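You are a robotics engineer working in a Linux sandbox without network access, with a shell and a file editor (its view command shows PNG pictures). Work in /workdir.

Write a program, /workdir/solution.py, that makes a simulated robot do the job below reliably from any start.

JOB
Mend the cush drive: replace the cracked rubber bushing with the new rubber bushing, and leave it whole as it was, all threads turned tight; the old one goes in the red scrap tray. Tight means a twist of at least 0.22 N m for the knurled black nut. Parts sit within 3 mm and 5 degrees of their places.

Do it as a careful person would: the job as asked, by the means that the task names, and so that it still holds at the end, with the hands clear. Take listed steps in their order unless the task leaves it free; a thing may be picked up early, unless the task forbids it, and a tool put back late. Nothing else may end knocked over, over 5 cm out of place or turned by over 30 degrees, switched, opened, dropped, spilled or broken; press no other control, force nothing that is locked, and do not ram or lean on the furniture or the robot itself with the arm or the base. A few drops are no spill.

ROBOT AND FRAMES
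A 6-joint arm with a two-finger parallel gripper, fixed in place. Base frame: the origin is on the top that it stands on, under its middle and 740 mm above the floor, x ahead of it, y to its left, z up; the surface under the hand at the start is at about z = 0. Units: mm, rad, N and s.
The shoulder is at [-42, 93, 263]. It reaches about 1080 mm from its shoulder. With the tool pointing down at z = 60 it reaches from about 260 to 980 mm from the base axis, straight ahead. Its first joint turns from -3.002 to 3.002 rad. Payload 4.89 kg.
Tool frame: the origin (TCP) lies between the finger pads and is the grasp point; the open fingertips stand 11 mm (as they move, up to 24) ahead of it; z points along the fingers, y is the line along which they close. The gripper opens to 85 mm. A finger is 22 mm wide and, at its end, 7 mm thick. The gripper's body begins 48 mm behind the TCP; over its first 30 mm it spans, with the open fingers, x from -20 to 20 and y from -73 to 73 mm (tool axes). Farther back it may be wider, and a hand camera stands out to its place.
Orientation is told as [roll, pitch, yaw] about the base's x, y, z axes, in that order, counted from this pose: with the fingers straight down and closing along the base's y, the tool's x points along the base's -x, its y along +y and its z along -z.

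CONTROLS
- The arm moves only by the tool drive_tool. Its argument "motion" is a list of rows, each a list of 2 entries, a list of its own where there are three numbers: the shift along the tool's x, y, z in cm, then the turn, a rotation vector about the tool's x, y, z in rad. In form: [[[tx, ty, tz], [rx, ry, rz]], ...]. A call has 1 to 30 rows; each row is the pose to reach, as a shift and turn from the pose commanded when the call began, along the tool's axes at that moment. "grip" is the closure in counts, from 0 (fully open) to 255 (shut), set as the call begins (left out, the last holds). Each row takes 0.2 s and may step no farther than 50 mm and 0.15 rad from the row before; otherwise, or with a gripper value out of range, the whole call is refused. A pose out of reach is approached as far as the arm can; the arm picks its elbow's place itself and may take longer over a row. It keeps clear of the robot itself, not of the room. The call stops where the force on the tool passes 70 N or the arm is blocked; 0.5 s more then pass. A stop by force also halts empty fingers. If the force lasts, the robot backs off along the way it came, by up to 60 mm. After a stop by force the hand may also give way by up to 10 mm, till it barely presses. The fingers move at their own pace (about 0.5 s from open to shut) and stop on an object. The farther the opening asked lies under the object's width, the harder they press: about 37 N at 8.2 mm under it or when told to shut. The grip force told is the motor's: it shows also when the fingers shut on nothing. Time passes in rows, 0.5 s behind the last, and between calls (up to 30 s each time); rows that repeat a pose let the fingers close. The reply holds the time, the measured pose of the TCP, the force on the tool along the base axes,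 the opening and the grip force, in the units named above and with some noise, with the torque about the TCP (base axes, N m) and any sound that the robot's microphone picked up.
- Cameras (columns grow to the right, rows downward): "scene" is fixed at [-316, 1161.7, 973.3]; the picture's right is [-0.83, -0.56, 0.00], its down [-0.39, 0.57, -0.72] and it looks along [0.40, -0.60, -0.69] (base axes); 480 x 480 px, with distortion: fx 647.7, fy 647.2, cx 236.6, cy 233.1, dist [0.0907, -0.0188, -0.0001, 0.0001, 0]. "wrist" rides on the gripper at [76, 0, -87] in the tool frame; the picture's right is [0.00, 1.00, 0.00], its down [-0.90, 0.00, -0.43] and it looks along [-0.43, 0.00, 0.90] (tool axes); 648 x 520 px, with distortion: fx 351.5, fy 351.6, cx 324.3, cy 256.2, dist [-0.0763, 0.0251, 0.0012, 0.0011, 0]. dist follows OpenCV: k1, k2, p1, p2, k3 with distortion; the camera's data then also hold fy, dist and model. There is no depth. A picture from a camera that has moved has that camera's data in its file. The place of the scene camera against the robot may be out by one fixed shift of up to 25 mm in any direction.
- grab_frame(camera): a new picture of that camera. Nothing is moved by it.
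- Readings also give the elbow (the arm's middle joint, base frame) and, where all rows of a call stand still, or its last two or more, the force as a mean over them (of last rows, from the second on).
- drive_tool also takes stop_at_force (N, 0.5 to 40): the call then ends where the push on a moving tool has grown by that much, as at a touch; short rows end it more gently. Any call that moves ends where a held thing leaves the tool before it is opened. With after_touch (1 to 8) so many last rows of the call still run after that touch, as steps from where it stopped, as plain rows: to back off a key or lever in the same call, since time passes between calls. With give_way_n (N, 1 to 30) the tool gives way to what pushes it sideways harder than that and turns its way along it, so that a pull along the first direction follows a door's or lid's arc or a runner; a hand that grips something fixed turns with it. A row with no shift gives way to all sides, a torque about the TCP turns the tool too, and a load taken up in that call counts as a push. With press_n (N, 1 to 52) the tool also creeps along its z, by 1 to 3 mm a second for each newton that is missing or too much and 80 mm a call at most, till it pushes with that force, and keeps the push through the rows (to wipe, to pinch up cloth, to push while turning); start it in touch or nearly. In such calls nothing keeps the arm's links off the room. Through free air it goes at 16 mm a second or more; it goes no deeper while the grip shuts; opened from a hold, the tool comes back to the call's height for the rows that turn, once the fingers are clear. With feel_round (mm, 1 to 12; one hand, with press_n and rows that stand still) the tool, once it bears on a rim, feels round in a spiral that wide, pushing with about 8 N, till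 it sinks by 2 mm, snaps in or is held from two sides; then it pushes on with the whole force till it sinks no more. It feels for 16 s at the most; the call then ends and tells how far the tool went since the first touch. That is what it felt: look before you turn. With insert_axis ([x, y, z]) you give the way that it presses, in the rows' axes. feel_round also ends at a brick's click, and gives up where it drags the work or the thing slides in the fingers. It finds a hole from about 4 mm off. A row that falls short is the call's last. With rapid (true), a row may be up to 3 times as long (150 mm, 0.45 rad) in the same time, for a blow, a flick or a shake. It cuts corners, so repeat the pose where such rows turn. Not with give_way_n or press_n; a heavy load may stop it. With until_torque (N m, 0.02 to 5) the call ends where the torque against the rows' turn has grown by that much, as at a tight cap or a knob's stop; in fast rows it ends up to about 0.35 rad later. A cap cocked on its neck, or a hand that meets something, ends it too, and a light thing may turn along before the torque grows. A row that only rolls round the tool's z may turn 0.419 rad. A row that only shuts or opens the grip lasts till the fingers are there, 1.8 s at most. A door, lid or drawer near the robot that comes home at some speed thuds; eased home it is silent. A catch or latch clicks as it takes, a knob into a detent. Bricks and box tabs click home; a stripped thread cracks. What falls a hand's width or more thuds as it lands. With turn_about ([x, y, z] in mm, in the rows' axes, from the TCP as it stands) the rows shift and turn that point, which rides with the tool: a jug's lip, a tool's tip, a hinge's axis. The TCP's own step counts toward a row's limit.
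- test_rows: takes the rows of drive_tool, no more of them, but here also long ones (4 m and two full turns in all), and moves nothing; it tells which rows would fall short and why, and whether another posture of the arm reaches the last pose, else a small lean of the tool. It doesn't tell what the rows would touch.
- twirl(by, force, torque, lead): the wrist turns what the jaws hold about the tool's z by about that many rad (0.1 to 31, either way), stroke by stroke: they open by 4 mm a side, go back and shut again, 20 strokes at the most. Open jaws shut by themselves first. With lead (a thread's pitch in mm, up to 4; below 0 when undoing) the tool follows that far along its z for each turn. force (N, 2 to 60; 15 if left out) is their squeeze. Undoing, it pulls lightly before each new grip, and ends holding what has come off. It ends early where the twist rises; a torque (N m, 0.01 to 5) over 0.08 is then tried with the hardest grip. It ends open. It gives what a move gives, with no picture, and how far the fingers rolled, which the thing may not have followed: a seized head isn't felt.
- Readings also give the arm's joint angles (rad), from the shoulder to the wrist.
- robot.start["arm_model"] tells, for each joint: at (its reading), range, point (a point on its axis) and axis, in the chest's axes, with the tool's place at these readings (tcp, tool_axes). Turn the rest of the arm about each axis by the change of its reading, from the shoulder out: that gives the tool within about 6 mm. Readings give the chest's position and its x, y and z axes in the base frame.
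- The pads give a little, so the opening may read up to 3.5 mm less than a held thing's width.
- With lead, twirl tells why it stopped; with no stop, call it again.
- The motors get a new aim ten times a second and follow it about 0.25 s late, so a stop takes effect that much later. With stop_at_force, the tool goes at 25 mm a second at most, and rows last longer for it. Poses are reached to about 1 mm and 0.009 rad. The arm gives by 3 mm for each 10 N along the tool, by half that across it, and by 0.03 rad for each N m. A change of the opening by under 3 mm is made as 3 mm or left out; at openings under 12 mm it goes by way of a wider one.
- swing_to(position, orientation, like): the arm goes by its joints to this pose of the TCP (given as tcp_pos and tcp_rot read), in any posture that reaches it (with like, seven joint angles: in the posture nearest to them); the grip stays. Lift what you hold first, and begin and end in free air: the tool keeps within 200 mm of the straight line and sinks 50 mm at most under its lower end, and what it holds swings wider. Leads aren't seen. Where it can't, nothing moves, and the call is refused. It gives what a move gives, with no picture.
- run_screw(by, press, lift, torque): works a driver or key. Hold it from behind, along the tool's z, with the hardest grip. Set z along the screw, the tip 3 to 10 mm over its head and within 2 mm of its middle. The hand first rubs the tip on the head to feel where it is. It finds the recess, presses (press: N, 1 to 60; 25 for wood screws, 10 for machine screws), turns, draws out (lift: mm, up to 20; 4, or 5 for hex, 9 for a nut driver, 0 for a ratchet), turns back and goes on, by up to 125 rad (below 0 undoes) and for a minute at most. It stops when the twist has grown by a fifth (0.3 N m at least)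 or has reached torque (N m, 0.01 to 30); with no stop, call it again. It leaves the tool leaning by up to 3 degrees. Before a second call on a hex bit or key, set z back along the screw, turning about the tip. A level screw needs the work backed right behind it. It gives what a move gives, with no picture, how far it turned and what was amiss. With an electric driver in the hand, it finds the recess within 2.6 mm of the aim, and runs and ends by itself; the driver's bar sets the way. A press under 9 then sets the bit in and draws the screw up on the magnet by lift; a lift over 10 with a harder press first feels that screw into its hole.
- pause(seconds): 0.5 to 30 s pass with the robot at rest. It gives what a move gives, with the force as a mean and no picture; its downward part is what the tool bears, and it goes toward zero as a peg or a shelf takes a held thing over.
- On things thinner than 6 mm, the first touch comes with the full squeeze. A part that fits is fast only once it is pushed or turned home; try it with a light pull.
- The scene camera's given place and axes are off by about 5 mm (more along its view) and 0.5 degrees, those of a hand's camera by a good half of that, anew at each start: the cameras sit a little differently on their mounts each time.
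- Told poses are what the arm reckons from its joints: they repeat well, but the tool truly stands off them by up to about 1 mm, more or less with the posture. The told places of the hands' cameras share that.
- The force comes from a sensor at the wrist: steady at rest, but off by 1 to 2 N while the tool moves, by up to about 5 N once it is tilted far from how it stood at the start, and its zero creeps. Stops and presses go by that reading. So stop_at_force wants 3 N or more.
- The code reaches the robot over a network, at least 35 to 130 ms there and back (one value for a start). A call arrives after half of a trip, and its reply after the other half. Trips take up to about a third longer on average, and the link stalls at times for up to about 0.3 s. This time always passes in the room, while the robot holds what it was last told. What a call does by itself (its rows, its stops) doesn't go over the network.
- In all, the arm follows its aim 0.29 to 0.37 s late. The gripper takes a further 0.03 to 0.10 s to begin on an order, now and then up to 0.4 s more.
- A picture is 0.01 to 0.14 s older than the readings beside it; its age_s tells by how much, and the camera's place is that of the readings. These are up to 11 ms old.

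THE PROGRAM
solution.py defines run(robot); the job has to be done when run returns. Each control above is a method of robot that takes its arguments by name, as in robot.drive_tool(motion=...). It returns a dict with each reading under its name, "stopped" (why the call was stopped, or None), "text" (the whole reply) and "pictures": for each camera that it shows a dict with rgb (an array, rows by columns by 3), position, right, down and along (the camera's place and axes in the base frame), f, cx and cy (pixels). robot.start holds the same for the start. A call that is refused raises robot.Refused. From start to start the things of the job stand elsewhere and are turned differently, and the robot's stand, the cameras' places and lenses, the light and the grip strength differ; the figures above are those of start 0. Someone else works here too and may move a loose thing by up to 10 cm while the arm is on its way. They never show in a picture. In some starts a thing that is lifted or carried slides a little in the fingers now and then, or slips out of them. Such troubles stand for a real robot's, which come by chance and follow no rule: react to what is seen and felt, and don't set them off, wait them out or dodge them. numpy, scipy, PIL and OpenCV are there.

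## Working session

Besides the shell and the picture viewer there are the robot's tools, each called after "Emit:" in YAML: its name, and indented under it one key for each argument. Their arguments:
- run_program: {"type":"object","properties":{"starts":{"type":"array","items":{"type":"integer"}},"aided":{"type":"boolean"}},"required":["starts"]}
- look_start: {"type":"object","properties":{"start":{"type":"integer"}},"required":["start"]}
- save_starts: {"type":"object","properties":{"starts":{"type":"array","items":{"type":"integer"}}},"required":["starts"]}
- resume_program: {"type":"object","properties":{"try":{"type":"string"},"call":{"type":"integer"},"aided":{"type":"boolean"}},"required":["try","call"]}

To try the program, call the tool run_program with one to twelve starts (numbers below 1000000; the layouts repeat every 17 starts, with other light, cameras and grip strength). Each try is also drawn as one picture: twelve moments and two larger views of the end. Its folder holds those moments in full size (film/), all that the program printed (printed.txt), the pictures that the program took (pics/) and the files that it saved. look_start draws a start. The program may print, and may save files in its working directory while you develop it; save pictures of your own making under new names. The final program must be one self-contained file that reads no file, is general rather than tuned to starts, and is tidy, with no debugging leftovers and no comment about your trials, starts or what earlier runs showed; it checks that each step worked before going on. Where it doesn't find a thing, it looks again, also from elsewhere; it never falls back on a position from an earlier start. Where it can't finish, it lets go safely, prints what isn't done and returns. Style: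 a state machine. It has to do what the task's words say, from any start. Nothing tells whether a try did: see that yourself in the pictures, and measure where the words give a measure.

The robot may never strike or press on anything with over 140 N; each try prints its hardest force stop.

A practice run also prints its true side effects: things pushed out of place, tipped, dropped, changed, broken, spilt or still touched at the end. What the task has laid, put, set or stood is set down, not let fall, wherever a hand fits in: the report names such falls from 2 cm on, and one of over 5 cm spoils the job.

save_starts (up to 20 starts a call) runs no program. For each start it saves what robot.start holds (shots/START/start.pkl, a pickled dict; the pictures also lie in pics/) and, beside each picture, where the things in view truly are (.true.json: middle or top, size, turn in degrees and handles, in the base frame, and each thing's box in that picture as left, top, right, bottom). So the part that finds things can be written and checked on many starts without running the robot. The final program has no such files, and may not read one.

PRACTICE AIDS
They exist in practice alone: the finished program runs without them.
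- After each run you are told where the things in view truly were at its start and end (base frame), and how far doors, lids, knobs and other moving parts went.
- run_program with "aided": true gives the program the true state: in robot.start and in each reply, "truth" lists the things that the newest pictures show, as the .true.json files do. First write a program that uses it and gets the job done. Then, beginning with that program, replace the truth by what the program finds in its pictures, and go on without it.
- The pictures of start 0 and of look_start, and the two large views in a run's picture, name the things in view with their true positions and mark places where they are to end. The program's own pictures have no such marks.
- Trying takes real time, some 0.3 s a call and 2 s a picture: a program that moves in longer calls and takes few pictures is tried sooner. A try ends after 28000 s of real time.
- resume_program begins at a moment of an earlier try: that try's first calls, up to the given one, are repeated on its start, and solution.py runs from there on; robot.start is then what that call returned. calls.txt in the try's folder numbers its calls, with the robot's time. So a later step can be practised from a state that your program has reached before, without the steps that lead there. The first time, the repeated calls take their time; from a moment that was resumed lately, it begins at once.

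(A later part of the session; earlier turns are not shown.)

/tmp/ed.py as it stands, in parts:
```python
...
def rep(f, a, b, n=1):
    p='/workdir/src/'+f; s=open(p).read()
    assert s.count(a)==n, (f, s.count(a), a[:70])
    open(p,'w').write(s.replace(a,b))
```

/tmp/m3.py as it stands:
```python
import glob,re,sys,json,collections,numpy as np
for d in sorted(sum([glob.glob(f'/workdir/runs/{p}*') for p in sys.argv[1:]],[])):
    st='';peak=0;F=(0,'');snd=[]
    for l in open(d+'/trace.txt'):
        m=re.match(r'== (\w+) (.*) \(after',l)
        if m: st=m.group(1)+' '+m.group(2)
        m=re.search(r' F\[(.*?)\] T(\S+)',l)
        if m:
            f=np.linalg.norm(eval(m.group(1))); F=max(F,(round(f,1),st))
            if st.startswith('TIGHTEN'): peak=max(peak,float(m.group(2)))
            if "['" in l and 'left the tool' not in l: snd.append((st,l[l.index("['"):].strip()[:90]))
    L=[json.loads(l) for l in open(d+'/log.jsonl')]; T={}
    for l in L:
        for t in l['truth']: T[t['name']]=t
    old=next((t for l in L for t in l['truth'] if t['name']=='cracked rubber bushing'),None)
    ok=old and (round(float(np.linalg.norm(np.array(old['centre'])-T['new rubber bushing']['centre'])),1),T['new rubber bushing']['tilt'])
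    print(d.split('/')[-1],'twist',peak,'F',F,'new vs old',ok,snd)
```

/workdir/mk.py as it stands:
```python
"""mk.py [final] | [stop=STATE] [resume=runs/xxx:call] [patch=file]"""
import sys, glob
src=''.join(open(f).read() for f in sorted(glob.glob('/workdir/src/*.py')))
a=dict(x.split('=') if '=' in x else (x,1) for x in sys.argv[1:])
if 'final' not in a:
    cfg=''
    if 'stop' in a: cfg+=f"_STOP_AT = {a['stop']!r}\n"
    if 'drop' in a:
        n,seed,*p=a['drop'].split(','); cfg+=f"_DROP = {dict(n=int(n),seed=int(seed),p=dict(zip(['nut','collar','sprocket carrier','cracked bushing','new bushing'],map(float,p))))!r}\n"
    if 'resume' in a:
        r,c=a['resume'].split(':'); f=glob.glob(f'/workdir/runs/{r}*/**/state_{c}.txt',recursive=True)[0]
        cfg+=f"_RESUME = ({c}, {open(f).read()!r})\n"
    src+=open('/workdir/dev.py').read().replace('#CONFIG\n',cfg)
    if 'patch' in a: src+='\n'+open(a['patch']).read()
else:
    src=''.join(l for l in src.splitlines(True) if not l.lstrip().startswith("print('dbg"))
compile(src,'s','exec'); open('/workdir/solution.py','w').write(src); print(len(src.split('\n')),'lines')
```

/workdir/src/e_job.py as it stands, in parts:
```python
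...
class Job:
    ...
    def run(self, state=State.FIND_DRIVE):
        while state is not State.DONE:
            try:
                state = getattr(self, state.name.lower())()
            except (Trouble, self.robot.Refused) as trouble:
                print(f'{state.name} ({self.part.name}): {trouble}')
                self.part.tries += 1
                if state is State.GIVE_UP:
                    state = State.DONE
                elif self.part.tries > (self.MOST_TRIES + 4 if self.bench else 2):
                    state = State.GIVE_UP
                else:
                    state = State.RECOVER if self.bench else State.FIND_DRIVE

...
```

```bash
cd /workdir && cat src/b_vision.py
```

```text
# ---------------------------------------------------------------------------------------------------- seeing

def recent_property(method):
    """A property whose value is kept for the last few objects only, as it takes much memory."""
    return property(lru_cache(maxsize=6)(method))


class View:
    """A picture with its camera. The colour maps run from 0 to 1 and are reckoned against the bench's wood."""

    def __init__(self, picture, position=None):
        self.rgb = np.asarray(picture['rgb'])
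        self.focal = np.array([picture['f'], picture.get('fy', picture['f'])])
        self.centre = np.array([picture['cx'], picture['cy']])
        self.distortion = np.asarray(picture.get('dist', np.zeros(5)), float)
        axes = np.column_stack([picture['right'], picture['down'], picture['along']])
        self.axes = self.told_axes = Rotation.from_matrix(axes).as_matrix()
        self.position = self.told_position = np.array(picture['position'] if position is None else position, float)
        self.last_row = self.rgb.shape[0] - 1
        self.change = None

    def remount(self, error):
        """Corrects the camera's place by a shift and a turn, both in its own axes."""
        self.position = self.told_position + self.told_axes @ error[:3]
        self.axes = self.told_axes @ Rotation.from_rotvec(error[3:]).as_matrix()
        return self

    def project(self, points):
        local = (np.asarray(points, float) - self.position) @ self.axes
        depth = np.maximum(local[..., 2], 1e-3)
        x, y = np.clip(local[..., 0] / depth, -1.5, 1.5), np.clip(local[..., 1] / depth, -1.5, 1.5)
        k1, k2, p1, p2, k3 = self.distortion
        r2 = x * x + y * y
        gain = 1 + r2 * (k1 + r2 * (k2 + r2 * k3))
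        bent = [x * gain + 2 * p1 * x * y + p2 * (r2 + 2 * x * x), y * gain + 2 * p2 * x * y + p1 * (r2 + 2 * y * y)]
        return np.stack(bent, -1) * self.focal + self.centre

    def sample(self, image, points):
        """The image's values at points in space, and whether each of them is in sight above the fingers."""
        pixels = self.project(points)
        column, row = pixels[..., 0], pixels[..., 1]
        seen = (column >= 0) & (column <= self.rgb.shape[1] - 1) & (row >= 0) & (row <= self.last_row)
        return ndimage.map_coordinates(image, [row, column], order=1, mode='nearest'), seen

    @property
    def smooth(self):
        return cv2.GaussianBlur(self.rgb.astype(np.float32), (0, 0), 0.7) + 4

    @cached_property
    def wood_colour(self):
        red, green, blue = self.smooth[:int(self.last_row):2, ::2].reshape(-1, 3).T
        wood = (abs(np.log(red / green) - 0.29) < 0.19) & (abs(np.log(green / blue) - 0.4) < 0.22) & (green > 45)
        if wood.sum() < 200:
            wood[:] = True
        return np.median(green[wood]) * np.float32([np.median((red / green)[wood]), 1, np.median((blue / green)[wood])])

    @recent_property
    def tone(self):
        """Redness, yellowness and lightness, each 0 on plain wood."""
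        red, green, blue = np.log(self.smooth / self.wood_colour).transpose(2, 0, 1)
        return red - green, green - blue, np.log(self.smooth.sum(2) / self.wood_colour.sum())

    @recent_property
    def channels(self):
        """LIGHT and WARMTH, scaled so that a clear edge is a step of 1 or more in either."""
        red, _, blue = (self.smooth / self.wood_colour).transpose(2, 0, 1)
        return 9 * np.sqrt(blue), 10 * (red - 0.56 * blue)

    @property
    def red(self):
        return ramp(self.tone[0], 0.35, 0.55)

    @recent_property
    def gold(self):
        """Yellower than any mix of wood and grey, which holds in a glare too."""
        return ramp(self.tone[1] - 1.4 * self.tone[0], 0.19, 0.33) * (1 - self.red)

    @recent_property
    def plain(self):
        """Black, grey, white or blue: anything colder or much darker than wood."""
        cold = ramp(self.tone[0] + self.tone[1], -0.17, -0.33)
        dark = ramp(self.tone[2], -0.7, -1.0)
        return np.maximum(cold, dark) * (1 - self.red) * (1 - self.gold)

    @property
    def wood(self):
        return (1 - self.red) * (1 - self.gold) * (1 - self.plain)

    @property
    def brown(self):
        """Wood, or rubber that has perished."""
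        return ramp(self.tone[0] + self.tone[1], -0.5, -0.38) * (1 - self.red) * (1 - self.gold)

    def compare(self, before, colour, body):
        """Maps where a colour is new since an earlier picture from the same place, or lies within a body's outline."""
        column, row = self.project(body[0]) - before.project(body[0])
        old, new = ndimage.shift(before.tone, (0, row, column), order=1, mode='nearest'), np.array(self.tone)
        beyond = np.maximum(new - ndimage.maximum_filter(old, (1, 3, 3)), ndimage.minimum_filter(old, (1, 3, 3)) - new)
        change = ramp(np.max([beyond[0], beyond[1], 0.4 * beyond[2]], 0), 0.08, 0.2).astype(np.float32)
        cv2.fillConvexPoly(change, cv2.convexHull(self.project(body).round().astype(np.int32)), 1)
        self.change = change * getattr(self, colour)


def ring_mean(views, colour, places, z, radii):
    """For each place of a grid, the mean of a colour on a level ring round it, and how much of the ring shows."""
    step = places[1, 0, 0] - places[0, 0, 0]
    total = count = 0
    for view in views:
        values, seen = view.sample(getattr(view, colour), at_height(places, z))
        total, count = total + values * seen, count + seen
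    kernel = ring_kernel(*radii, step)
    kernel /= kernel.sum()
    mean, shown = (cv2.filter2D(field.astype(np.float32), -1, kernel, borderType=cv2.BORDER_CONSTANT)
                   for field in (total / np.maximum(count, 1), count > 0))
    return mean / np.maximum(shown, 0.05), shown


def peaks(score, places, least, apart, most=4):
    """The places of the highest scores, best first."""
    score, found = score.copy(), []
    while len(found) < most and score.max() >= least:
        found.append(places[np.unravel_index(score.argmax(), score.shape)])
        score[distance(places, found[-1]) < apart] = -np.inf
    return found


def sprocket_places(view, centre, reach, foot, step=3.0, least=0.45):
    """Places where a gold disc of the sprocket's size shows."""
    places = grid(centre, reach + 90, step)
    inside, shown = ring_mean([view], 'gold', places, foot + DISC_HEIGHT, CARRIER.face)
    outside, _ = ring_mean([view], 'gold', places, foot + DISC_HEIGHT, (70, 88))
    return peaks((inside - outside) * ramp(shown, 0.2, 0.7), places, least, 80)


OUTWARD = at_height(heading(np.linspace(0, TURN, 48, endpoint=False)), 0)


def bolt_places(xy, yaw):
    return xy + BOLT_CIRCLE * heading(yaw + QUARTER * (np.arange(4) + 0.5))


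def find_bolts(view, xy, foot):
    """The carrier's yaw (within a quarter turn) and the points in space of those bolt heads that show."""
    z = foot + BOLT_HEIGHT
    yaws = np.linspace(0, QUARTER, 45, endpoint=False)
    heads = np.array([bolt_places(xy, yaw) for yaw in yaws])[:, :, None, None] + grid((0, 0), 5, 2.5)
    gold, seen = view.sample(view.gold, at_height(heads, z))
    yaw = yaws[((1 - gold) * seen).sum((1, 2, 3)).argmax()]
    bolts = {}
    for index, place in enumerate(bolt_places(xy, yaw)):
        for reach in (13, 11, 11):
            patch = grid(place, 15, 0.4)
            yellowness, seen = view.sample(view.tone[1], at_height(patch, z))
            radius = distance(patch, place)
            head, round_it = np.percentile(yellowness[radius < 7], 25), np.median(yellowness[abs(radius - 13) < 2])
            weight = ramp(yellowness, 0.4 * head + 0.6 * round_it, 0.6 * head + 0.4 * round_it - 1e-6)
            weight *= radius < reach
            if round_it - head < 0.25 or not seen[radius < 9].all():
                break
            place = np.tensordot(weight, patch, 2) / weight.sum()
        else:
            if 90 < weight.sum() * 0.4 ** 2 < 260:
                bolts[index] = at_height(place, z)
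    return yaw, bolts


def carrier_pose(view, xy, foot, slack=1.5):
    """The carrier's middle and its yaw within a quarter turn, from its bolts; None if too few of them show."""
    yaw, bolts = find_bolts(view, xy, foot)
    if len(bolts) < 3:
        return None
    heads = np.array(list(bolts.values()))[:, :2]
    fit = least_squares(lambda pose: (bolt_places(pose[:2], pose[2])[list(bolts)] - heads).ravel(), [*xy, yaw])
    return (fit.x[:2], fit.x[2]) if abs(fit.fun).max() < slack else None


def fit_leaning(views, guesses, stance):
    """Fits the carrier, in any attitude, to the gold in several views; None if it doesn't fit.

    A pose, guessed or found, is the middle of its upper end and its axis. A ring is a radius, a height and its gold.
    """
    rings = ((12, 0, 0), (17, 0, 0), (27, -7, 1), (54, -5, 1), (60, -5, 1), (72, -6, 0), (78, -6, 0))
    if stance is Stance.INVERTED:
        rings = ((6, -22, 0), (13, -22, 1), (19, -22, 1), (50, -22, 1), (57, -32, 1), (71, -34, 0), (77, -34, 0))
    model = np.concatenate([radius * OUTWARD + [0, 0, z] for radius, z, _ in rings])
    wanted = np.repeat([gold for *_, gold in rings], len(OUTWARD))

    def misses(values, images):
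        points = values[:3] + Rotation.from_rotvec([*values[3:], 0]).apply(model)
        samples = [view.sample(image, points) for view, image in zip(views, images)]
        return np.concatenate([np.where(seen, gold - wanted, 0.2) for gold, seen in samples])

    poses = [np.r_[hub, np.cross([0, 0, 1], axis)[:2]] for hub, axis in guesses]
    for blur in 8, 3, 1.2:
        images = [cv2.GaussianBlur(view.gold, (0, 0), blur) for view in views]
        fits = [least_squares(misses, pose, args=[images], x_scale=[5, 5, 5, 0.1, 0.1], max_nfev=25) for pose in poses]
        fits.sort(key=lambda fit: fit.cost)
        poses = [fit.x for fit in fits[:4]]
    best = fits[0]
    axis = Rotation.from_rotvec([*best.x[3:], 0]).apply([0, 0, 1.0])
    misfit = np.mean(best.fun.reshape(len(views), -1) ** 2, 1).max()
    print('dbg leaning', round(misfit, 3), round(np.mean(best.fun ** 2), 3), best.x[:3], round(np.degrees(np.arccos(axis[2])), 1), round(np.degrees(direction(axis))), 'centre', best.x[:3] - 21 * axis)
    return (best.x[:3], axis) if misfit < 0.2 and axis[2] > 0.4 else None


def pins_frame(views, top, axis):
    """The attitude of the inverted carrier, with x and y along the sides of its square of pins."""
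    tilt = Rotation.align_vectors(axis, [0, 0, 1])[0]
    ring = tilt.apply(BOLT_CIRCLE * OUTWARD)
    fourfold = np.exp(4j * direction(OUTWARD.T))
    total = 0
    for view, depth in product(views, (1, 8, 15)):
        gold, seen = view.sample(view.gold, top - depth * axis + ring)
        total += (1 - gold) * seen @ fourfold
    return tilt * Rotation.from_euler('z', np.angle(-total) / 4)


def fit_camera(sightings, xy, yaw):
    """Fits the hand camera's mounting error and the drive's place to bolt heads seen from several sides.

    A sighting is a view, the bolt's number and its pixel. Gives the error, xy, yaw and the miss in pixels.
    """
    spread = np.array([3, 3, 3, 0.006, 0.006, 0.006])

    def misses(values):
        bolts = at_height(bolt_places(values[6:8], values[8]), CARRIER.seat + BOLT_HEIGHT)
        pixels = [view.remount(values[:6]).project(bolts[index]) - pixel for view, index, pixel in sightings]
        return np.concatenate(pixels + [0.3 * values[:6] / spread])

    fit = least_squares(misses, np.r_[np.zeros(6), xy, yaw], loss='soft_l1', f_scale=0.4,
                        x_scale=np.r_[spread, 3, 3, 0.02])
    return fit.x[:6], fit.x[6:8], fit.x[8], np.median(abs(fit.fun))


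def edge_support(view, edges, feet):
    """How clearly a part's edges show, from -1 to 1, for each of several places of its foot."""
    support = []
    for edge in edges:
        middles = feet[..., None, :] + [0, 0, edge.height]
        inner, outer = (view.sample(view.channels[edge.channel], middles + (edge.radius + side) * OUTWARD)[0]
                        for side in (-0.9, 0.9))
        support.append(np.tanh(edge.sign * (outer - inner)).mean(-1))
    return np.mean(support, 0)


def match_edges(view, shape, foot, reach):
    """Looks within reach of a point for the foot of a part. Gives it and the share of its edges that show."""
    feet = at_height(grid(foot[:2], reach, 0.8), foot[2]).reshape(-1, 3)
    fits = [fit_edges(view, edges, feet[edge_support(view, edges, feet).argmax()]) for edges in shape.looks]
    return max(fits, key=lambda fit: fit[1])


def on_seat(views, shape, seat):
    """The height of the foot of a part that is on its seat, home or not; None if it is not there."""
    feet = np.stack([at_height(grid(seat, 2, 1.0), z) for z in np.arange(shape.seat - 3, shape.entry + 3, 0.5)])
    support = np.mean([edge_support(view, shape.on_axle or shape.looks[0], feet) for view in views], 0)
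    print('dbg seat', round(support.max(), 2), feet[np.unravel_index(support.argmax(), support.shape)] - [*seat, shape.seat])
    return feet[..., 2].flat[support.argmax()] if support.max() > 0.55 else None


def fit_edges(view, edges, foot):
    """Moves a part's foot sideways till its edges lie on the steepest slopes in the picture."""
    for reach in (3.0, 2.0):
        steps = np.arange(-reach - 0.5, reach + 0.6, 0.25)
        between = steps[2:-2]
        found = []
        for edge in edges:
            offset = edge.radius * OUTWARD + [0, 0, edge.height]
            pixel = view.project(foot + offset)
            along = view.project(foot + offset + 0.1 * np.cross([0, 0, 1], OUTWARD)) - pixel
            normal = unit(along[:, ::-1] * [-1, 1])
            line = pixel[:, None] + steps[:, None] * normal[:, None]
            profile = ndimage.map_coordinates(view.channels[edge.channel], [line[..., 1], line[..., 0]], order=1,
                                              mode='nearest')
            slope = edge.sign * (profile[:, 4:] - profile[:, :-4])
            steepest = slope.max(1)
            weight = np.maximum(slope - 0.75 * steepest[:, None], 0)
            weight *= abs(between - between[slope.argmax(1), None]) < 1.6
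            target = pixel + normal * (weight @ between / (weight.sum(1) + 1e-9))[:, None]
            found.append((offset, normal, target, steepest > 0.25))
        offsets, normals, targets, clear = map(np.concatenate, zip(*found))
        if clear.sum() < 8:
            return foot, 0.0
        points, normals, targets = foot + offsets[clear], normals[clear], targets[clear]
        fit = least_squares(lambda move: ((view.project(points + [*move, 0]) - targets) * normals).sum(1),
                            [0, 0], loss='cauchy', f_scale=0.6)
        foot = foot + [*fit.x, 0]
    return foot, np.sum(abs(fit.fun) < 1.2) / len(clear)


def blobs(view, shape, centre, reach):
    """Places on the bench with a plain patch of about this part's size."""
    places = grid(centre, reach + 30, 2.0 if reach < 200 else 3.0)
    inside, shown = ring_mean([view], 'plain', places, 0.7 * shape.height, (0, shape.face[1]))
    outside, _ = ring_mean([view], 'plain', places, 0.7 * shape.height, (shape.radius + 7, shape.radius + 19))
    return peaks((inside - outside) * (shown > 0.95) * (distance(places, centre) < reach), places, 0.18, 26, most=8)


def amid_wood(view, xy, radius):
    """Whether the bench's wood shows round most of a thing of this radius."""
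    wood, seen = view.sample(view.wood, at_height(xy + (radius + 18) * heading(EVERY_WAY), 0))
    return seen.mean() > 0.6 and wood[seen].mean() > 0.55


def outline_match(view, shape, xy, yaw=None):
    """Slides the outline of a part, lying with this yaw or else upright, over the picture near xy.

    Gives how well it parts plain colour from the rest, from -1 to 1, and the best place for it.
    """
    middle = at_height(xy, shape.height / 2 if yaw is None else shape.radius)
    axes = np.eye(3) if yaw is None else Rotation.from_euler('yz', [-QUARTER, yaw]).as_matrix()
    boss_radius, boss_height = shape.boss or (shape.radius, 0)
    outline = np.zeros((81, 81), np.uint8)
    for radius, ends in (boss_radius, (0, boss_height)), (shape.radius, (boss_height, shape.height)):
        rims = np.concatenate([radius * OUTWARD + [0, 0, z - shape.height / 2] for z in ends]) @ axes.T
        rays = middle + rims - view.position
        level = rims[:, :2] - rays[:, :2] * rims[:, 2:] / rays[:, 2:]
        cv2.fillConvexPoly(outline, cv2.convexHull(((level[:, ::-1] + 40) * 16).astype(np.int32)), 1, shift=4)
    border = cv2.dilate(outline, np.ones((3, 3), np.uint8), iterations=4) - outline
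    places = grid(xy, 54, 1.0)
    plain = view.sample(view.plain, at_height(places, middle[2]))[0].astype(np.float32)
    match = cv2.matchTemplate(plain, (outline / outline.sum() - border / border.sum()).astype(np.float32), cv2.TM_CCORR)
    return match.max(), places[40:-40, 40:-40][np.unravel_index(match.argmax(), match.shape)]


def boss_shadow(view, foot):
    """How dark a band runs across the nut's face on the camera's side, as it does if the boss is on top."""
    arc = heading(direction(view.position - foot) + np.linspace(-0.8, 0.8, 15))
    points = at_height(foot[:2] + np.arange(10, 15.6, 0.5)[:, None, None] * arc, foot[2] + NUT.height)
    return np.ptp(np.median(view.sample(view.tone[2], points)[0], 1))


def face_tone(view, shape, foot):
    """Median warmth and lightness of a part's top face."""
    radii = np.linspace(shape.face[0] + 0.8, shape.face[1] - 0.8, 4)[:, None, None]
    return tone_at(view, at_height(foot[:2] + radii * heading(EVERY_WAY), foot[2] + shape.height))


def tone_at(view, points):
    redness, yellowness, lightness = (np.median(view.sample(channel, points)[0]) for channel in view.tone)
    return redness + yellowness, lightness


def make_out(view, shape, xy):
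    """How the small part near xy stands or lies on the bench; None if the thing there is something else."""
    foot, share = match_edges(view, shape, at_height(xy, 0), 16)
    if share > 0.6:
        inverted = shape is NUT and boss_shadow(view, foot) > 0.27
        sighting = Sighting(foot[:2], Stance.INVERTED if inverted else Stance.UPRIGHT)
        warmth, lightness = face_tone(view, shape, foot)
    else:
        matches = [(*outline_match(view, shape, xy, yaw), yaw) for yaw in np.linspace(0, TURN, 36, endpoint=False)]
        match, middle, yaw = max(matches, key=lambda candidate: candidate[0])
        sighting = Sighting(middle, Stance.LYING, yaw) if match > 0.6 else None
        warmth, lightness = tone_at(view, at_height(grid(middle, 4, 1.0), 2 * shape.radius - 1))
        print('dbg lying', round(match, 2))
    print('dbg make_out', round(share, 2), round(warmth, 2), round(lightness, 2), sighting)
    return sighting if warmth < -0.1 and (lightness > -0.7 if shape.pale else lightness < -0.1) else None


def find_stray(views, drive, likelihood):
    """The middle of a small thing that has come into the compared views at a likely place; or None."""
    best, middle = 0.45, None
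    for z in range(12, 125, 6):
        places = grid(drive, 400 if z < 20 else DRIVE_RADIUS + 45, 3.0)
        away = distance(places, drive)
        inside, shown = ring_mean(views, 'change', places, z, (0, 14))
        outside, _ = ring_mean(views, 'change', places, z, (26, 36))
        borne = away > 50 if z < 20 else (away > 20) & (away < DRIVE_RADIUS + 15)
        score = (inside - outside) * (shown > 0.9) * borne * likelihood(places)
        if score.max() > best:
            best, middle = score.max(), at_height(places[np.unravel_index(score.argmax(), score.shape)], z)
    print('dbg stray', round(best, 2), middle)
    return middle


def find_tray(views, centre, reach):
    """The corners of the largest red patch, if it has a tray's size; else None."""
    step = 2.0
    places = grid(centre, reach, step)
    red, shown = np.min([ring_mean(views, 'red', places, z, (0, step)) for z in (0, TRAY_HEIGHT)], 0)
    labels, count = ndimage.label(ndimage.binary_fill_holes((red > 0.5) & (shown > 0.5)))
    if not count:
        return None
    box = cv2.minAreaRect(places[labels == np.bincount(labels[labels > 0]).argmax()].astype(np.float32))
    return cv2.boxPoints(box) if min(box[1]) > 80 and max(box[1]) < 190 else None


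def inset(corners, xy):
    """How far places lie inside a rectangle; below 0 if they are outside."""
    if corners is None:
        return -np.inf
    return np.sum((xy[..., None, :] - corners) * unit(np.roll(corners, 1, 0) - corners), -1).min(-1)
```

```bash
cd /tmp && cat ed.py && python3 - <<'E'
from ed import rep
rep('e_job.py', "except (Trouble, self.robot.Refused) as trouble:", "except (Trouble, ValueError, self.robot.Refused) as trouble:")
E
cd /workdir && grep -n "except (Trouble" src/e_job.py && cp -r src src_v5 && python3 mk.py
```

```text
import sys
def rep(f, a, b, n=1):
    p='/workdir/src/'+f; s=open(p).read()
    assert s.count(a)==n, (f, s.count(a), a[:70])
    open(p,'w').write(s.replace(a,b))
88:            except (Trouble, ValueError, self.robot.Refused) as trouble:
1838 lines
```

Emit:
run_program:
  starts: [200,201,202,203,204,205,206,207,208,209,210,211]
  aided: true

```text
start 200: the program ran to its end; ended at 519 s after 331 calls; force stops 0; side effects: none; picture: runs/056_start200/film.png
truly, at the start (base frame, mm): new rubber bushing middle [291.0, 696.0, 16.0], turned -148.0 degrees; black rubber bushing middle [185.0, 630.0, 61.0], turned -90.0 degrees; black rubber bushing middle [125.0, 630.0, 61.0], turned -90.0 degrees; gold sprocket carrier middle [155.0, 600.0, 78.0], turned -90.0 degrees; axle collar middle [155.0, 600.0, 108.0], turned -90.0 degrees; knurled black nut middle [155.0, 600.0, 124.0], turned -90.0 degrees; red scrap tray inside top [140.0, 390.0, 4.0], turned -90.0 degrees; red scrap tray middle [140.0, 390.0, 15.0], turned -90.0 degrees; blue brake shoes box middle [-55.0, 820.0, 16.0], turned -88.0 degrees
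truly, at the end (base frame, mm): black rubber bushing middle [185.0, 630.0, 61.0], turned -90.0 degrees; black rubber bushing middle [125.0, 630.0, 61.0], turned -90.0 degrees; gold sprocket carrier middle [155.0, 600.0, 78.0], turned -90.0 degrees; axle collar middle [155.0, 600.0, 108.0], turned -92.0 degrees; knurled black nut middle [155.0, 600.0, 124.0], turned 63.0 degrees; cracked rubber bushing middle [140.0, 390.0, 20.0], turned -90.0 degrees; red scrap tray inside top [140.0, 390.0, 4.0], turned -90.0 degrees; red scrap tray middle [140.0, 390.0, 15.0], turned -90.0 degrees; leaflet middle [487.0, 698.0, 133.0], turned -101.0 degrees; blue brake shoes box middle [-55.0, 820.0, 16.0], turned -88.0 degrees
The cush drive is mended.

start 201: the program ran to its end; ended at 505 s after 322 calls; force stops 0; side effects: none; picture: runs/056_start201/film.png
truly, at the start (base frame, mm): new rubber bushing middle [348.0, 360.0, 16.0], turned 40.0 degrees; black rubber bushing middle [357.0, 533.0, 61.0], turned -135.0 degrees; gold sprocket carrier middle [357.0, 491.0, 78.0], turned -135.0 degrees; axle collar middle [357.0, 491.0, 108.0], turned -135.0 degrees; knurled black nut middle [357.0, 491.0, 124.0], turned -135.0 degrees; red scrap tray inside top [198.0, 354.0, 4.0], turned -135.0 degrees; red scrap tray middle [198.0, 354.0, 15.0], turned -135.0 degrees
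truly, at the end (base frame, mm): black rubber bushing middle [357.0, 533.0, 61.0], turned -135.0 degrees; gold sprocket carrier middle [357.0, 492.0, 78.0], turned -135.0 degrees; axle collar middle [357.0, 492.0, 108.0], turned -135.0 degrees; knurled black nut middle [357.0, 491.0, 124.0], turned 34.0 degrees; cracked rubber bushing middle [198.0, 353.0, 20.0], turned -135.0 degrees; red scrap tray inside top [198.0, 354.0, 4.0], turned -135.0 degrees; leaflet middle [488.0, 238.0, 133.0], turned -144.0 degrees; red scrap tray middle [198.0, 354.0, 15.0], turned -135.0 degrees; blue brake shoes box middle [364.0, 795.0, 16.0], turned -133.0 degrees
The cush drive is mended.

start 202: the program ran to its end; ended at 510 s after 322 calls; force stops 0; side effects: none; picture: runs/056_start202/film.png
truly, at the start (base frame, mm): new rubber bushing middle [733.0, -216.0, 16.0], turned -100.0 degrees; black rubber bushing middle [569.0, -322.0, 61.0], turned 135.0 degrees; gold sprocket carrier middle [527.0, -322.0, 78.0], turned 135.0 degrees; axle collar middle [527.0, -322.0, 108.0], turned 135.0 degrees; knurled black nut middle [527.0, -322.0, 124.0], turned 135.0 degrees; cracked rubber bushing middle [527.0, -280.0, 61.0], turned 135.0 degrees; red scrap tray inside top [389.0, -163.0, 4.0], turned 135.0 degrees; red scrap tray middle [389.0, -163.0, 15.0], turned 135.0 degrees; small yellow marked gear middle [520.0, 11.0, 9.0], turned 130.0 degrees
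truly, at the end (base frame, mm): black rubber bushing middle [569.0, -322.0, 61.0], turned 135.0 degrees; gold sprocket carrier middle [527.0, -322.0, 78.0], turned 135.0 degrees; axle collar middle [527.0, -321.0, 108.0], turned 135.0 degrees; knurled black nut middle [527.0, -322.0, 124.0], turned -59.0 degrees; cracked rubber bushing middle [388.0, -162.0, 20.0], turned 135.0 degrees; red scrap tray inside top [389.0, -163.0, 4.0], turned 135.0 degrees; red scrap tray middle [389.0, -163.0, 15.0], turned 135.0 degrees; leaflet middle [241.0, -437.0, 133.0], turned 128.0 degrees; blue brake shoes box middle [831.0, -329.0, 16.0], turned 137.0 degrees
The cush drive is mended.

start 203: the program ran to its end; ended at 559 s after 352 calls; force stops 0; side effects: none; picture: runs/056_start203/film.png
truly, at the start (base frame, mm): new rubber bushing middle [207.0, 775.0, 16.0], turned -93.0 degrees; black rubber bushing middle [175.0, 580.0, 61.0], turned -90.0 degrees; gold sprocket carrier middle [205.0, 550.0, 78.0], turned -90.0 degrees; axle collar middle [205.0, 550.0, 108.0], turned -90.0 degrees; knurled black nut middle [205.0, 550.0, 124.0], turned -90.0 degrees; red scrap tray inside top [190.0, 340.0, 4.0], turned -90.0 degrees; leaflet middle [423.0, 497.0, 133.0], turned -90.0 degrees; rubber grease tub middle [640.0, 0.0, 40.0], turned -76.0 degrees
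truly, at the end (base frame, mm): black rubber bushing middle [175.0, 580.0, 61.0], turned -90.0 degrees; gold sprocket carrier middle [205.0, 550.0, 78.0], turned -90.0 degrees; axle collar middle [205.0, 550.0, 108.0], turned -44.0 degrees; knurled black nut middle [205.0, 550.0, 124.0], turned 45.0 degrees; cracked rubber bushing middle [190.0, 339.0, 20.0], turned -90.0 degrees; red scrap tray inside top [190.0, 340.0, 4.0], turned -90.0 degrees; leaflet middle [423.0, 497.0, 133.0], turned -90.0 degrees; red scrap tray middle [190.0, 340.0, 15.0], turned -90.0 degrees; blue brake shoes box middle [-5.0, 770.0, 16.0], turned -88.0 degrees
PICK_UP (new bushing): it has been moved
The cush drive is mended.

start 204: the program ran to its end; ended at 521 s after 337 calls; force stops 0; side effects: none; picture: runs/056_start204/film.png
truly, at the start (base frame, mm): new rubber bushing middle [278.0, 594.0, 16.0], turned -83.0 degrees; black rubber bushing middle [125.0, 630.0, 61.0], turned -90.0 degrees; gold sprocket carrier middle [155.0, 600.0, 78.0], turned -90.0 degrees; axle collar middle [155.0, 600.0, 108.0], turned -90.0 degrees; knurled black nut middle [155.0, 600.0, 124.0], turned -90.0 degrees; red scrap tray inside top [140.0, 390.0, 4.0], turned -90.0 degrees; leaflet middle [474.0, 552.0, 133.0], turned -81.0 degrees
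truly, at the end (base frame, mm): black rubber bushing middle [125.0, 630.0, 61.0], turned -90.0 degrees; gold sprocket carrier middle [155.0, 600.0, 78.0], turned -90.0 degrees; axle collar middle [155.0, 600.0, 108.0], turned -76.0 degrees; knurled black nut middle [155.0, 600.0, 124.0], turned 78.0 degrees; cracked rubber bushing middle [141.0, 390.0, 20.0], turned -90.0 degrees; red scrap tray inside top [140.0, 390.0, 4.0], turned -90.0 degrees; red scrap tray middle [140.0, 390.0, 15.0], turned -90.0 degrees; leaflet middle [474.0, 552.0, 133.0], turned -81.0 degrees; blue brake shoes box middle [-55.0, 820.0, 16.0], turned -88.0 degrees
The cush drive is mended.

start 205: the program ran to its end; ended at 556 s after 341 calls; force stops 0; side effects: none; picture: runs/056_start205/film.png
truly, at the start (base frame, mm): new rubber bushing middle [671.0, -338.0, 16.0], turned 127.0 degrees; black rubber bushing middle [576.0, -315.0, 61.0], turned -45.0 degrees; black rubber bushing middle [492.0, -315.0, 61.0], turned -45.0 degrees; gold sprocket carrier middle [534.0, -315.0, 78.0], turned -45.0 degrees; axle collar middle [534.0, -315.0, 108.0], turned -45.0 degrees; knurled black nut middle [534.0, -315.0, 124.0], turned -45.0 degrees; cracked rubber bushing middle [534.0, -357.0, 61.0], turned -45.0 degrees; red scrap tray inside top [672.0, -474.0, 4.0], turned -45.0 degrees; blue brake shoes box middle [230.0, -308.0, 16.0], turned -43.0 degrees
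truly, at the end (base frame, mm): new rubber bushing middle [534.0, -357.0, 61.0], turned 15.0 degrees; black rubber bushing middle [576.0, -315.0, 61.0], turned -45.0 degrees; gold sprocket carrier middle [534.0, -315.0, 78.0], turned -45.0 degrees; axle collar middle [534.0, -314.0, 108.0], turned -60.0 degrees; knurled black nut middle [534.0, -315.0, 124.0], turned 50.0 degrees; cracked rubber bushing middle [673.0, -474.0, 20.0], turned -45.0 degrees; red scrap tray inside top [672.0, -474.0, 4.0], turned -45.0 degrees; leaflet middle [737.0, -140.0, 133.0], turned -43.0 degrees; red scrap tray middle [672.0, -474.0, 15.0], turned -45.0 degrees; blue brake shoes box middle [230.0, -308.0, 16.0], turned -43.0 degrees
The cush drive is mended.

start 206: the program ran to its end; ended at 525 s after 324 calls; force stops 0; side effects: none; picture: runs/056_start206/film.png
truly, at the start (base frame, mm): new rubber bushing middle [261.0, -476.0, 16.0], turned -167.0 degrees; black rubber bushing middle [392.0, -414.0, 61.0], turned -45.0 degrees; black rubber bushing middle [350.0, -456.0, 61.0], turned -45.0 degrees; gold sprocket carrier middle [392.0, -456.0, 78.0], turned -45.0 degrees; axle collar middle [392.0, -456.0, 108.0], turned -45.0 degrees; knurled black nut middle [392.0, -456.0, 124.0], turned -45.0 degrees; red scrap tray inside top [530.0, -615.0, 4.0], turned -45.0 degrees; blue brake shoes box middle [88.0, -449.0, 16.0], turned -43.0 degrees; small yellow marked gear middle [400.0, -789.0, 9.0], turned -50.0 degrees; red scrap tray middle [530.0, -615.0, 15.0], turned -45.0 degrees
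truly, at the end (base frame, mm): black rubber bushing middle [392.0, -414.0, 61.0], turned -45.0 degrees; black rubber bushing middle [350.0, -456.0, 61.0], turned -45.0 degrees; gold sprocket carrier middle [393.0, -456.0, 78.0], turned -45.0 degrees; axle collar middle [393.0, -456.0, 108.0], turned -45.0 degrees; knurled black nut middle [392.0, -456.0, 124.0], turned 110.0 degrees; cracked rubber bushing middle [531.0, -615.0, 20.0], turned -45.0 degrees; red scrap tray inside top [530.0, -615.0, 4.0], turned -45.0 degrees; leaflet middle [642.0, -342.0, 133.0], turned -53.0 degrees; red scrap tray middle [530.0, -615.0, 15.0], turned -45.0 degrees; blue brake shoes box middle [88.0, -449.0, 16.0], turned -43.0 degrees
The cush drive is mended.

start 207: the program ran to its end; ended at 543 s after 327 calls; force stops 0; side effects: none; picture: runs/056_start207/film.png
truly, at the start (base frame, mm): new rubber bushing middle [398.0, -404.0, 16.0], turned 25.0 degrees; black rubber bushing middle [492.0, -315.0, 61.0], turned -45.0 degrees; gold sprocket carrier middle [534.0, -315.0, 78.0], turned -45.0 degrees; axle collar middle [534.0, -315.0, 108.0], turned -45.0 degrees; knurled black nut middle [534.0, -315.0, 124.0], turned -45.0 degrees; cracked rubber bushing middle [534.0, -357.0, 61.0], turned -45.0 degrees; red scrap tray inside top [672.0, -474.0, 4.0], turned -45.0 degrees; blue brake shoes box middle [230.0, -308.0, 16.0], turned -43.0 degrees
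truly, at the end (base frame, mm): new rubber bushing middle [534.0, -357.0, 61.0], turned 165.0 degrees; gold sprocket carrier middle [534.0, -315.0, 78.0], turned -45.0 degrees; axle collar middle [534.0, -315.0, 108.0], turned -60.0 degrees; knurled black nut middle [534.0, -315.0, 124.0], turned 48.0 degrees; cracked rubber bushing middle [674.0, -473.0, 20.0], turned -45.0 degrees; red scrap tray inside top [672.0, -474.0, 4.0], turned -45.0 degrees; leaflet middle [699.0, -61.0, 133.0], turned -61.0 degrees; red scrap tray middle [672.0, -474.0, 15.0], turned -45.0 degrees; blue brake shoes box middle [230.0, -308.0, 16.0], turned -43.0 degrees
PARK (sprocket carrier): the part slipped out of the fingers
The cush drive is mended.

start 208: the program ran to its end; ended at 602 s after 376 calls; force stops 0; side effects: none; picture: runs/056_start208/film.png
truly, at the start (base frame, mm): new rubber bushing middle [650.0, -351.0, 16.0], turned 18.0 degrees; black rubber bushing middle [450.0, -357.0, 61.0], turned 135.0 degrees; black rubber bushing middle [534.0, -357.0, 61.0], turned 135.0 degrees; gold sprocket carrier middle [492.0, -357.0, 78.0], turned 135.0 degrees; axle collar middle [492.0, -357.0, 108.0], turned 135.0 degrees; knurled black nut middle [492.0, -357.0, 124.0], turned 135.0 degrees; red scrap tray inside top [354.0, -198.0, 4.0], turned 135.0 degrees; leaflet middle [231.0, -452.0, 133.0], turned 118.0 degrees
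truly, at the end (base frame, mm): black rubber bushing middle [534.0, -357.0, 61.0], turned 135.0 degrees; gold sprocket carrier middle [491.0, -357.0, 78.0], turned 135.0 degrees; axle collar middle [492.0, -357.0, 108.0], turned 141.0 degrees; knurled black nut middle [492.0, -357.0, 124.0], turned -124.0 degrees; cracked rubber bushing middle [353.0, -198.0, 20.0], turned 134.0 degrees; red scrap tray inside top [354.0, -198.0, 4.0], turned 135.0 degrees; leaflet middle [231.0, -452.0, 133.0], turned 118.0 degrees; red scrap tray middle [354.0, -198.0, 15.0], turned 135.0 degrees; blue brake shoes box middle [796.0, -364.0, 16.0], turned 137.0 degrees
TAKE_OUT (cracked bushing): the part slipped out of the fingers
FIT (collar): the part slipped out of the fingers
The cush drive is mended.

start 209: the program ran to its end; ended at 542 s after 343 calls; force stops 0; side effects: none; picture: runs/056_start209/film.png
truly, at the start (base frame, mm): new rubber bushing middle [463.0, -139.0, 16.0], turned -42.0 degrees; black rubber bushing middle [570.0, -175.0, 61.0], turned 0.0 degrees; gold sprocket carrier middle [600.0, -145.0, 78.0], turned 0.0 degrees; axle collar middle [600.0, -145.0, 108.0], turned 0.0 degrees; knurled black nut middle [600.0, -145.0, 124.0], turned 0.0 degrees; cracked rubber bushing middle [630.0, -175.0, 61.0], turned 0.0 degrees; red scrap tray inside top [810.0, -160.0, 4.0], turned 0.0 degrees; blue brake shoes box middle [380.0, -355.0, 16.0], turned 2.0 degrees
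truly, at the end (base frame, mm): new rubber bushing middle [629.0, -175.0, 61.0], turned 59.0 degrees; gold sprocket carrier middle [600.0, -145.0, 78.0], turned 0.0 degrees; axle collar middle [600.0, -145.0, 108.0], turned 0.0 degrees; knurled black nut middle [600.0, -145.0, 124.0], turned 179.0 degrees; cracked rubber bushing middle [811.0, -159.0, 20.0], turned 0.0 degrees; red scrap tray inside top [810.0, -160.0, 4.0], turned 0.0 degrees; red scrap tray middle [810.0, -160.0, 15.0], turned 0.0 degrees; leaflet middle [709.0, 156.0, 133.0], turned 7.0 degrees; blue brake shoes box middle [380.0, -355.0, 16.0], turned 2.0 degrees
PICK_UP (nut): it has been moved
The cush drive is mended.

start 210: the program ran to its end; ended at 527 s after 349 calls; force stops 0; side effects: none; picture: runs/056_start210/film.png
truly, at the start (base frame, mm): new rubber bushing middle [311.0, -394.0, 16.0], turned -98.0 degrees; black rubber bushing middle [414.0, -392.0, 61.0], turned 135.0 degrees; black rubber bushing middle [498.0, -392.0, 61.0], turned 135.0 degrees; gold sprocket carrier middle [456.0, -392.0, 78.0], turned 135.0 degrees; axle collar middle [456.0, -392.0, 108.0], turned 135.0 degrees; knurled black nut middle [456.0, -392.0, 124.0], turned 135.0 degrees; red scrap tray inside top [318.0, -233.0, 4.0], turned 135.0 degrees; leaflet middle [240.0, -617.0, 133.0], turned 133.0 degrees; red scrap tray middle [318.0, -233.0, 15.0], turned 135.0 degrees
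truly, at the end (base frame, mm): black rubber bushing middle [498.0, -392.0, 61.0], turned 135.0 degrees; gold sprocket carrier middle [456.0, -392.0, 78.0], turned 135.0 degrees; axle collar middle [456.0, -393.0, 108.0], turned 136.0 degrees; knurled black nut middle [456.0, -392.0, 124.0], turned -156.0 degrees; cracked rubber bushing middle [316.0, -234.0, 20.0], turned 135.0 degrees; red scrap tray inside top [318.0, -233.0, 4.0], turned 135.0 degrees; red scrap tray middle [318.0, -233.0, 15.0], turned 135.0 degrees; leaflet middle [240.0, -617.0, 133.0], turned 133.0 degrees; blue brake shoes box middle [760.0, -399.0, 16.0], turned 137.0 degrees
PARK (nut): the part slipped out of the fingers
FIT (new bushing): the part slipped out of the fingers
The cush drive is mended.

start 211: the program ran to its end; ended at 521 s after 330 calls; force stops 0; side effects: none; picture: runs/056_start211/film.png
truly, at the start (base frame, mm): new rubber bushing middle [525.0, -417.0, 16.0], turned -74.0 degrees; black rubber bushing middle [463.0, -357.0, 61.0], turned 135.0 degrees; gold sprocket carrier middle [421.0, -357.0, 78.0], turned 135.0 degrees; axle collar middle [421.0, -357.0, 108.0], turned 135.0 degrees; knurled black nut middle [421.0, -357.0, 124.0], turned 135.0 degrees; red scrap tray inside top [283.0, -198.0, 4.0], turned 135.0 degrees; leaflet middle [247.0, -491.0, 133.0], turned 136.0 degrees; red scrap tray middle [283.0, -198.0, 15.0], turned 135.0 degrees
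truly, at the end (base frame, mm): black rubber bushing middle [463.0, -357.0, 61.0], turned 135.0 degrees; gold sprocket carrier middle [421.0, -357.0, 78.0], turned 135.0 degrees; axle collar middle [421.0, -357.0, 108.0], turned 150.0 degrees; knurled black nut middle [421.0, -357.0, 124.0], turned -87.0 degrees; cracked rubber bushing middle [282.0, -197.0, 20.0], turned 135.0 degrees; red scrap tray inside top [283.0, -198.0, 4.0], turned 135.0 degrees; leaflet middle [247.0, -491.0, 133.0], turned 136.0 degrees; red scrap tray middle [283.0, -198.0, 15.0], turned 135.0 degrees; blue brake shoes box middle [725.0, -364.0, 16.0], turned 137.0 degrees
The cush drive is mended.
```

```bash
cd /workdir; python3 /tmp/m3.py 056 2>&1 | cut -c1-200 | tail -20; python3 /tmp/m1.py 056 2>&1 | cut -c1-200 | tail -30; grep -h "dbg lag\|dbg cpu" runs/056*/trace.txt | sort | uniq -c | sort -rn | head
```

```text
056_start200 twist 0.49 F (np.float64(6.4), 'FIT sprocket carrier') new vs old (0.0, 0) []
056_start201 twist 0.59 F (np.float64(9.0), 'FIT new bushing') new vs old (0.0, 0) []
056_start202 twist 0.44 F (np.float64(5.2), 'START_THREAD nut') new vs old (1.0, 0) []
056_start203 twist 0.43 F (np.float64(5.5), 'FIT sprocket carrier') new vs old (1.0, 0) []
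056_start204 twist 0.42 F (np.float64(5.5), 'FIT sprocket carrier') new vs old (0.0, 0) []
056_start205 twist 0.38 F (np.float64(12.3), 'FIT new bushing') new vs old (0.0, 0) []
056_start206 twist 0.41 F (np.float64(5.6), 'START_THREAD nut') new vs old (1.4, 0) []
056_start207 twist 0.47 F (np.float64(8.2), 'FIT new bushing') new vs old (0.0, 0) []
056_start208 twist 0.4 F (np.float64(7.4), 'FIT new bushing') new vs old (1.0, 0) []
056_start209 twist 0.38 F (np.float64(5.6), 'START_THREAD nut') new vs old (1.0, 0) []
056_start210 twist 0.39 F (np.float64(4.9), 'FIT sprocket carrier') new vs old (0.0, 0) []
056_start211 twist 0.43 F (np.float64(8.9), 'FIT new bushing') new vs old (0.0, 0) []
('hover', 'sprocket carrier') 12 low [1.0, 1.0, 1.0, 1.0] 056_start200 med 1.0 high [1.0, 1.0, 1.0, 1.0] 056_start211
('light', 'collar') 26 low [0.12, 0.13, 0.14, 0.17] 056_start204 med 0.38 high [0.75, 0.81, 0.85, 0.87] 056_start200
('light', 'new bushing') 15 low [-1.09, -0.99, -0.93, -0.91] 056_start206 med -0.75 high [-0.64, -0.62, -0.61, -0.58] 056_start210
('light', 'nut') 26 low [-1.15, -1.1, -1.09, -1.08] 056_start206 med -0.71 high [-0.55, -0.53, -0.4, -0.4] 056_start204
('seat dz', 'collar') 12 low [0.0, 0.5, 0.5, 0.5] 056_start207 med 1.0 high [1.0, 1.0, 1.5, 1.5] 056_start211
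('seat dz', 'cracked bushing') 1 low [-1.0] 056_start208 med -1.0 high [-1.0] 056_start208
('seat dz', 'new bushing') 12 low [-1.0, -1.0, -0.5, -0.5] 056_start203 med 0.0 high [0.5, 0.5, 1.0, 1.0] 056_start206
('seat dz', 'nut') 12 low [0.0, 0.0, 0.0, 0.0] 056_start201 med 0.0 high [0.5, 0.5, 0.5, 1.0] 056_start210
('seat dz', 'sprocket carrier') 12 low [-0.5, 0.0, 0.0, 0.5] 056_start203 med 0.5 high [1.0, 1.0, 1.0, 1.0] 056_start209
('seat', 'collar', False) 13 low [0.28, 0.28, 0.28, 0.28] 056_start200 med 0.29 high [0.29, 0.3, 0.3, 0.3] 056_start208
('seat', 'collar', True) 12 low [0.78, 0.79, 0.82, 0.83] 056_start203 med 0.84 high [0.87, 0.88, 0.88, 0.88] 056_start210
('seat', 'cracked bushing', False) 12 low [0.14, 0.14, 0.14, 0.16] 056_start201 med 0.19 high [0.2, 0.2, 0.25, 0.26] 056_start206
('seat', 'cracked bushing', True) 1 low [0.88] 056_start208 med 0.88 high [0.88] 056_start208
('seat', 'new bushing', False) 2 low [0.15, 0.19] 056_start203 med 0.19 high [0.15, 0.19] 056_start210
('seat', 'new bushing', True) 12 low [0.94, 0.94, 0.95, 0.96] 056_start202 med 0.97 high [0.98, 0.99, 0.99, 0.99] 056_start205
('seat', 'nut', False) 13 low [0.26, 0.26, 0.26, 0.27] 056_start201 med 0.29 high [0.3, 0.31, 0.31, 0.32] 056_start202
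('seat', 'nut', True) 12 low [0.89, 0.9, 0.9, 0.91] 056_start203 med 0.92 high [0.93, 0.93, 0.93, 0.94] 056_start200
('seat', 'sprocket carrier', False) 12 low [0.09, 0.09, 0.12, 0.13] 056_start210 med 0.14 high [0.14, 0.15, 0.16, 0.17] 056_start203
('seat', 'sprocket carrier', True) 12 low [0.79, 0.79, 0.8, 0.8] 056_start202 med 0.81 high [0.82, 0.82, 0.82, 0.83] 056_start200
('share', 'collar') 26 low [0.61, 0.67, 0.84, 0.85] 056_start200 med 0.99 high [1.0, 1.0, 1.0, 1.0] 056_start211
('share', 'new bushing') 15 low [1.0, 1.0, 1.0, 1.0] 056_start200 med 1.0 high [1.0, 1.0, 1.0, 1.0] 056_start211
('share', 'nut') 26 low [0.81, 0.82, 0.84, 0.88] 056_start203 med 0.99 high [1.0, 1.0, 1.0, 1.0] 056_start209
('stray', 'collar', True) 13 low [0.75, 1.0, 1.03, 1.03] 056_start208 med 1.06 high [1.09, 1.1, 1.11, 1.16] 056_start206
('stray', 'cracked bushing', True) 12 low [1.04, 1.04, 1.05, 1.05] 056_start200 med 1.08 high [1.09, 1.1, 1.11, 1.11] 056_start207
('stray', 'new bushing', False) 1 low [0.45] 056_start210 med 0.45 high [0.45] 056_start210
('stray', 'new bushing', True) 1 low [0.95] 056_start203 med 0.95 high [0.95] 056_start203
('stray', 'nut', True) 13 low [0.93, 0.99, 1.16, 1.17] 056_start210 med 1.19 high [1.24, 1.25, 1.25, 1.25] 056_start207
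('warmth', 'collar') 26 low [-0.71, -0.71, -0.66, -0.66] 056_start209 med -0.61 high [-0.6, -0.6, -0.6, -0.59] 056_start203
('warmth', 'new bushing') 15 low [-0.63, -0.61, -0.61, -0.6] 056_start209 med -0.59 high [-0.58, -0.58, -0.58, -0.58] 056_start210
('warmth', 'nut') 26 low [-0.7, -0.69, -0.68, -0.67] 056_start209 med -0.61 high [-0.6, -0.6, -0.6, -0.6] 056_start208
      3 dbg lag 0.2 0.038
      3 dbg lag 0.1 0.035
      3 dbg lag 0.1 0.034
      2 dbg lag 0.7 0.032
      2 dbg lag 0.6 0.033
      2 dbg lag 0.2 0.042
      2 dbg lag 0.2 0.041
      1 dbg lag 3.2 0.005
      1 dbg lag 0.8 0.035
      1 dbg lag 0.8 0.03
```

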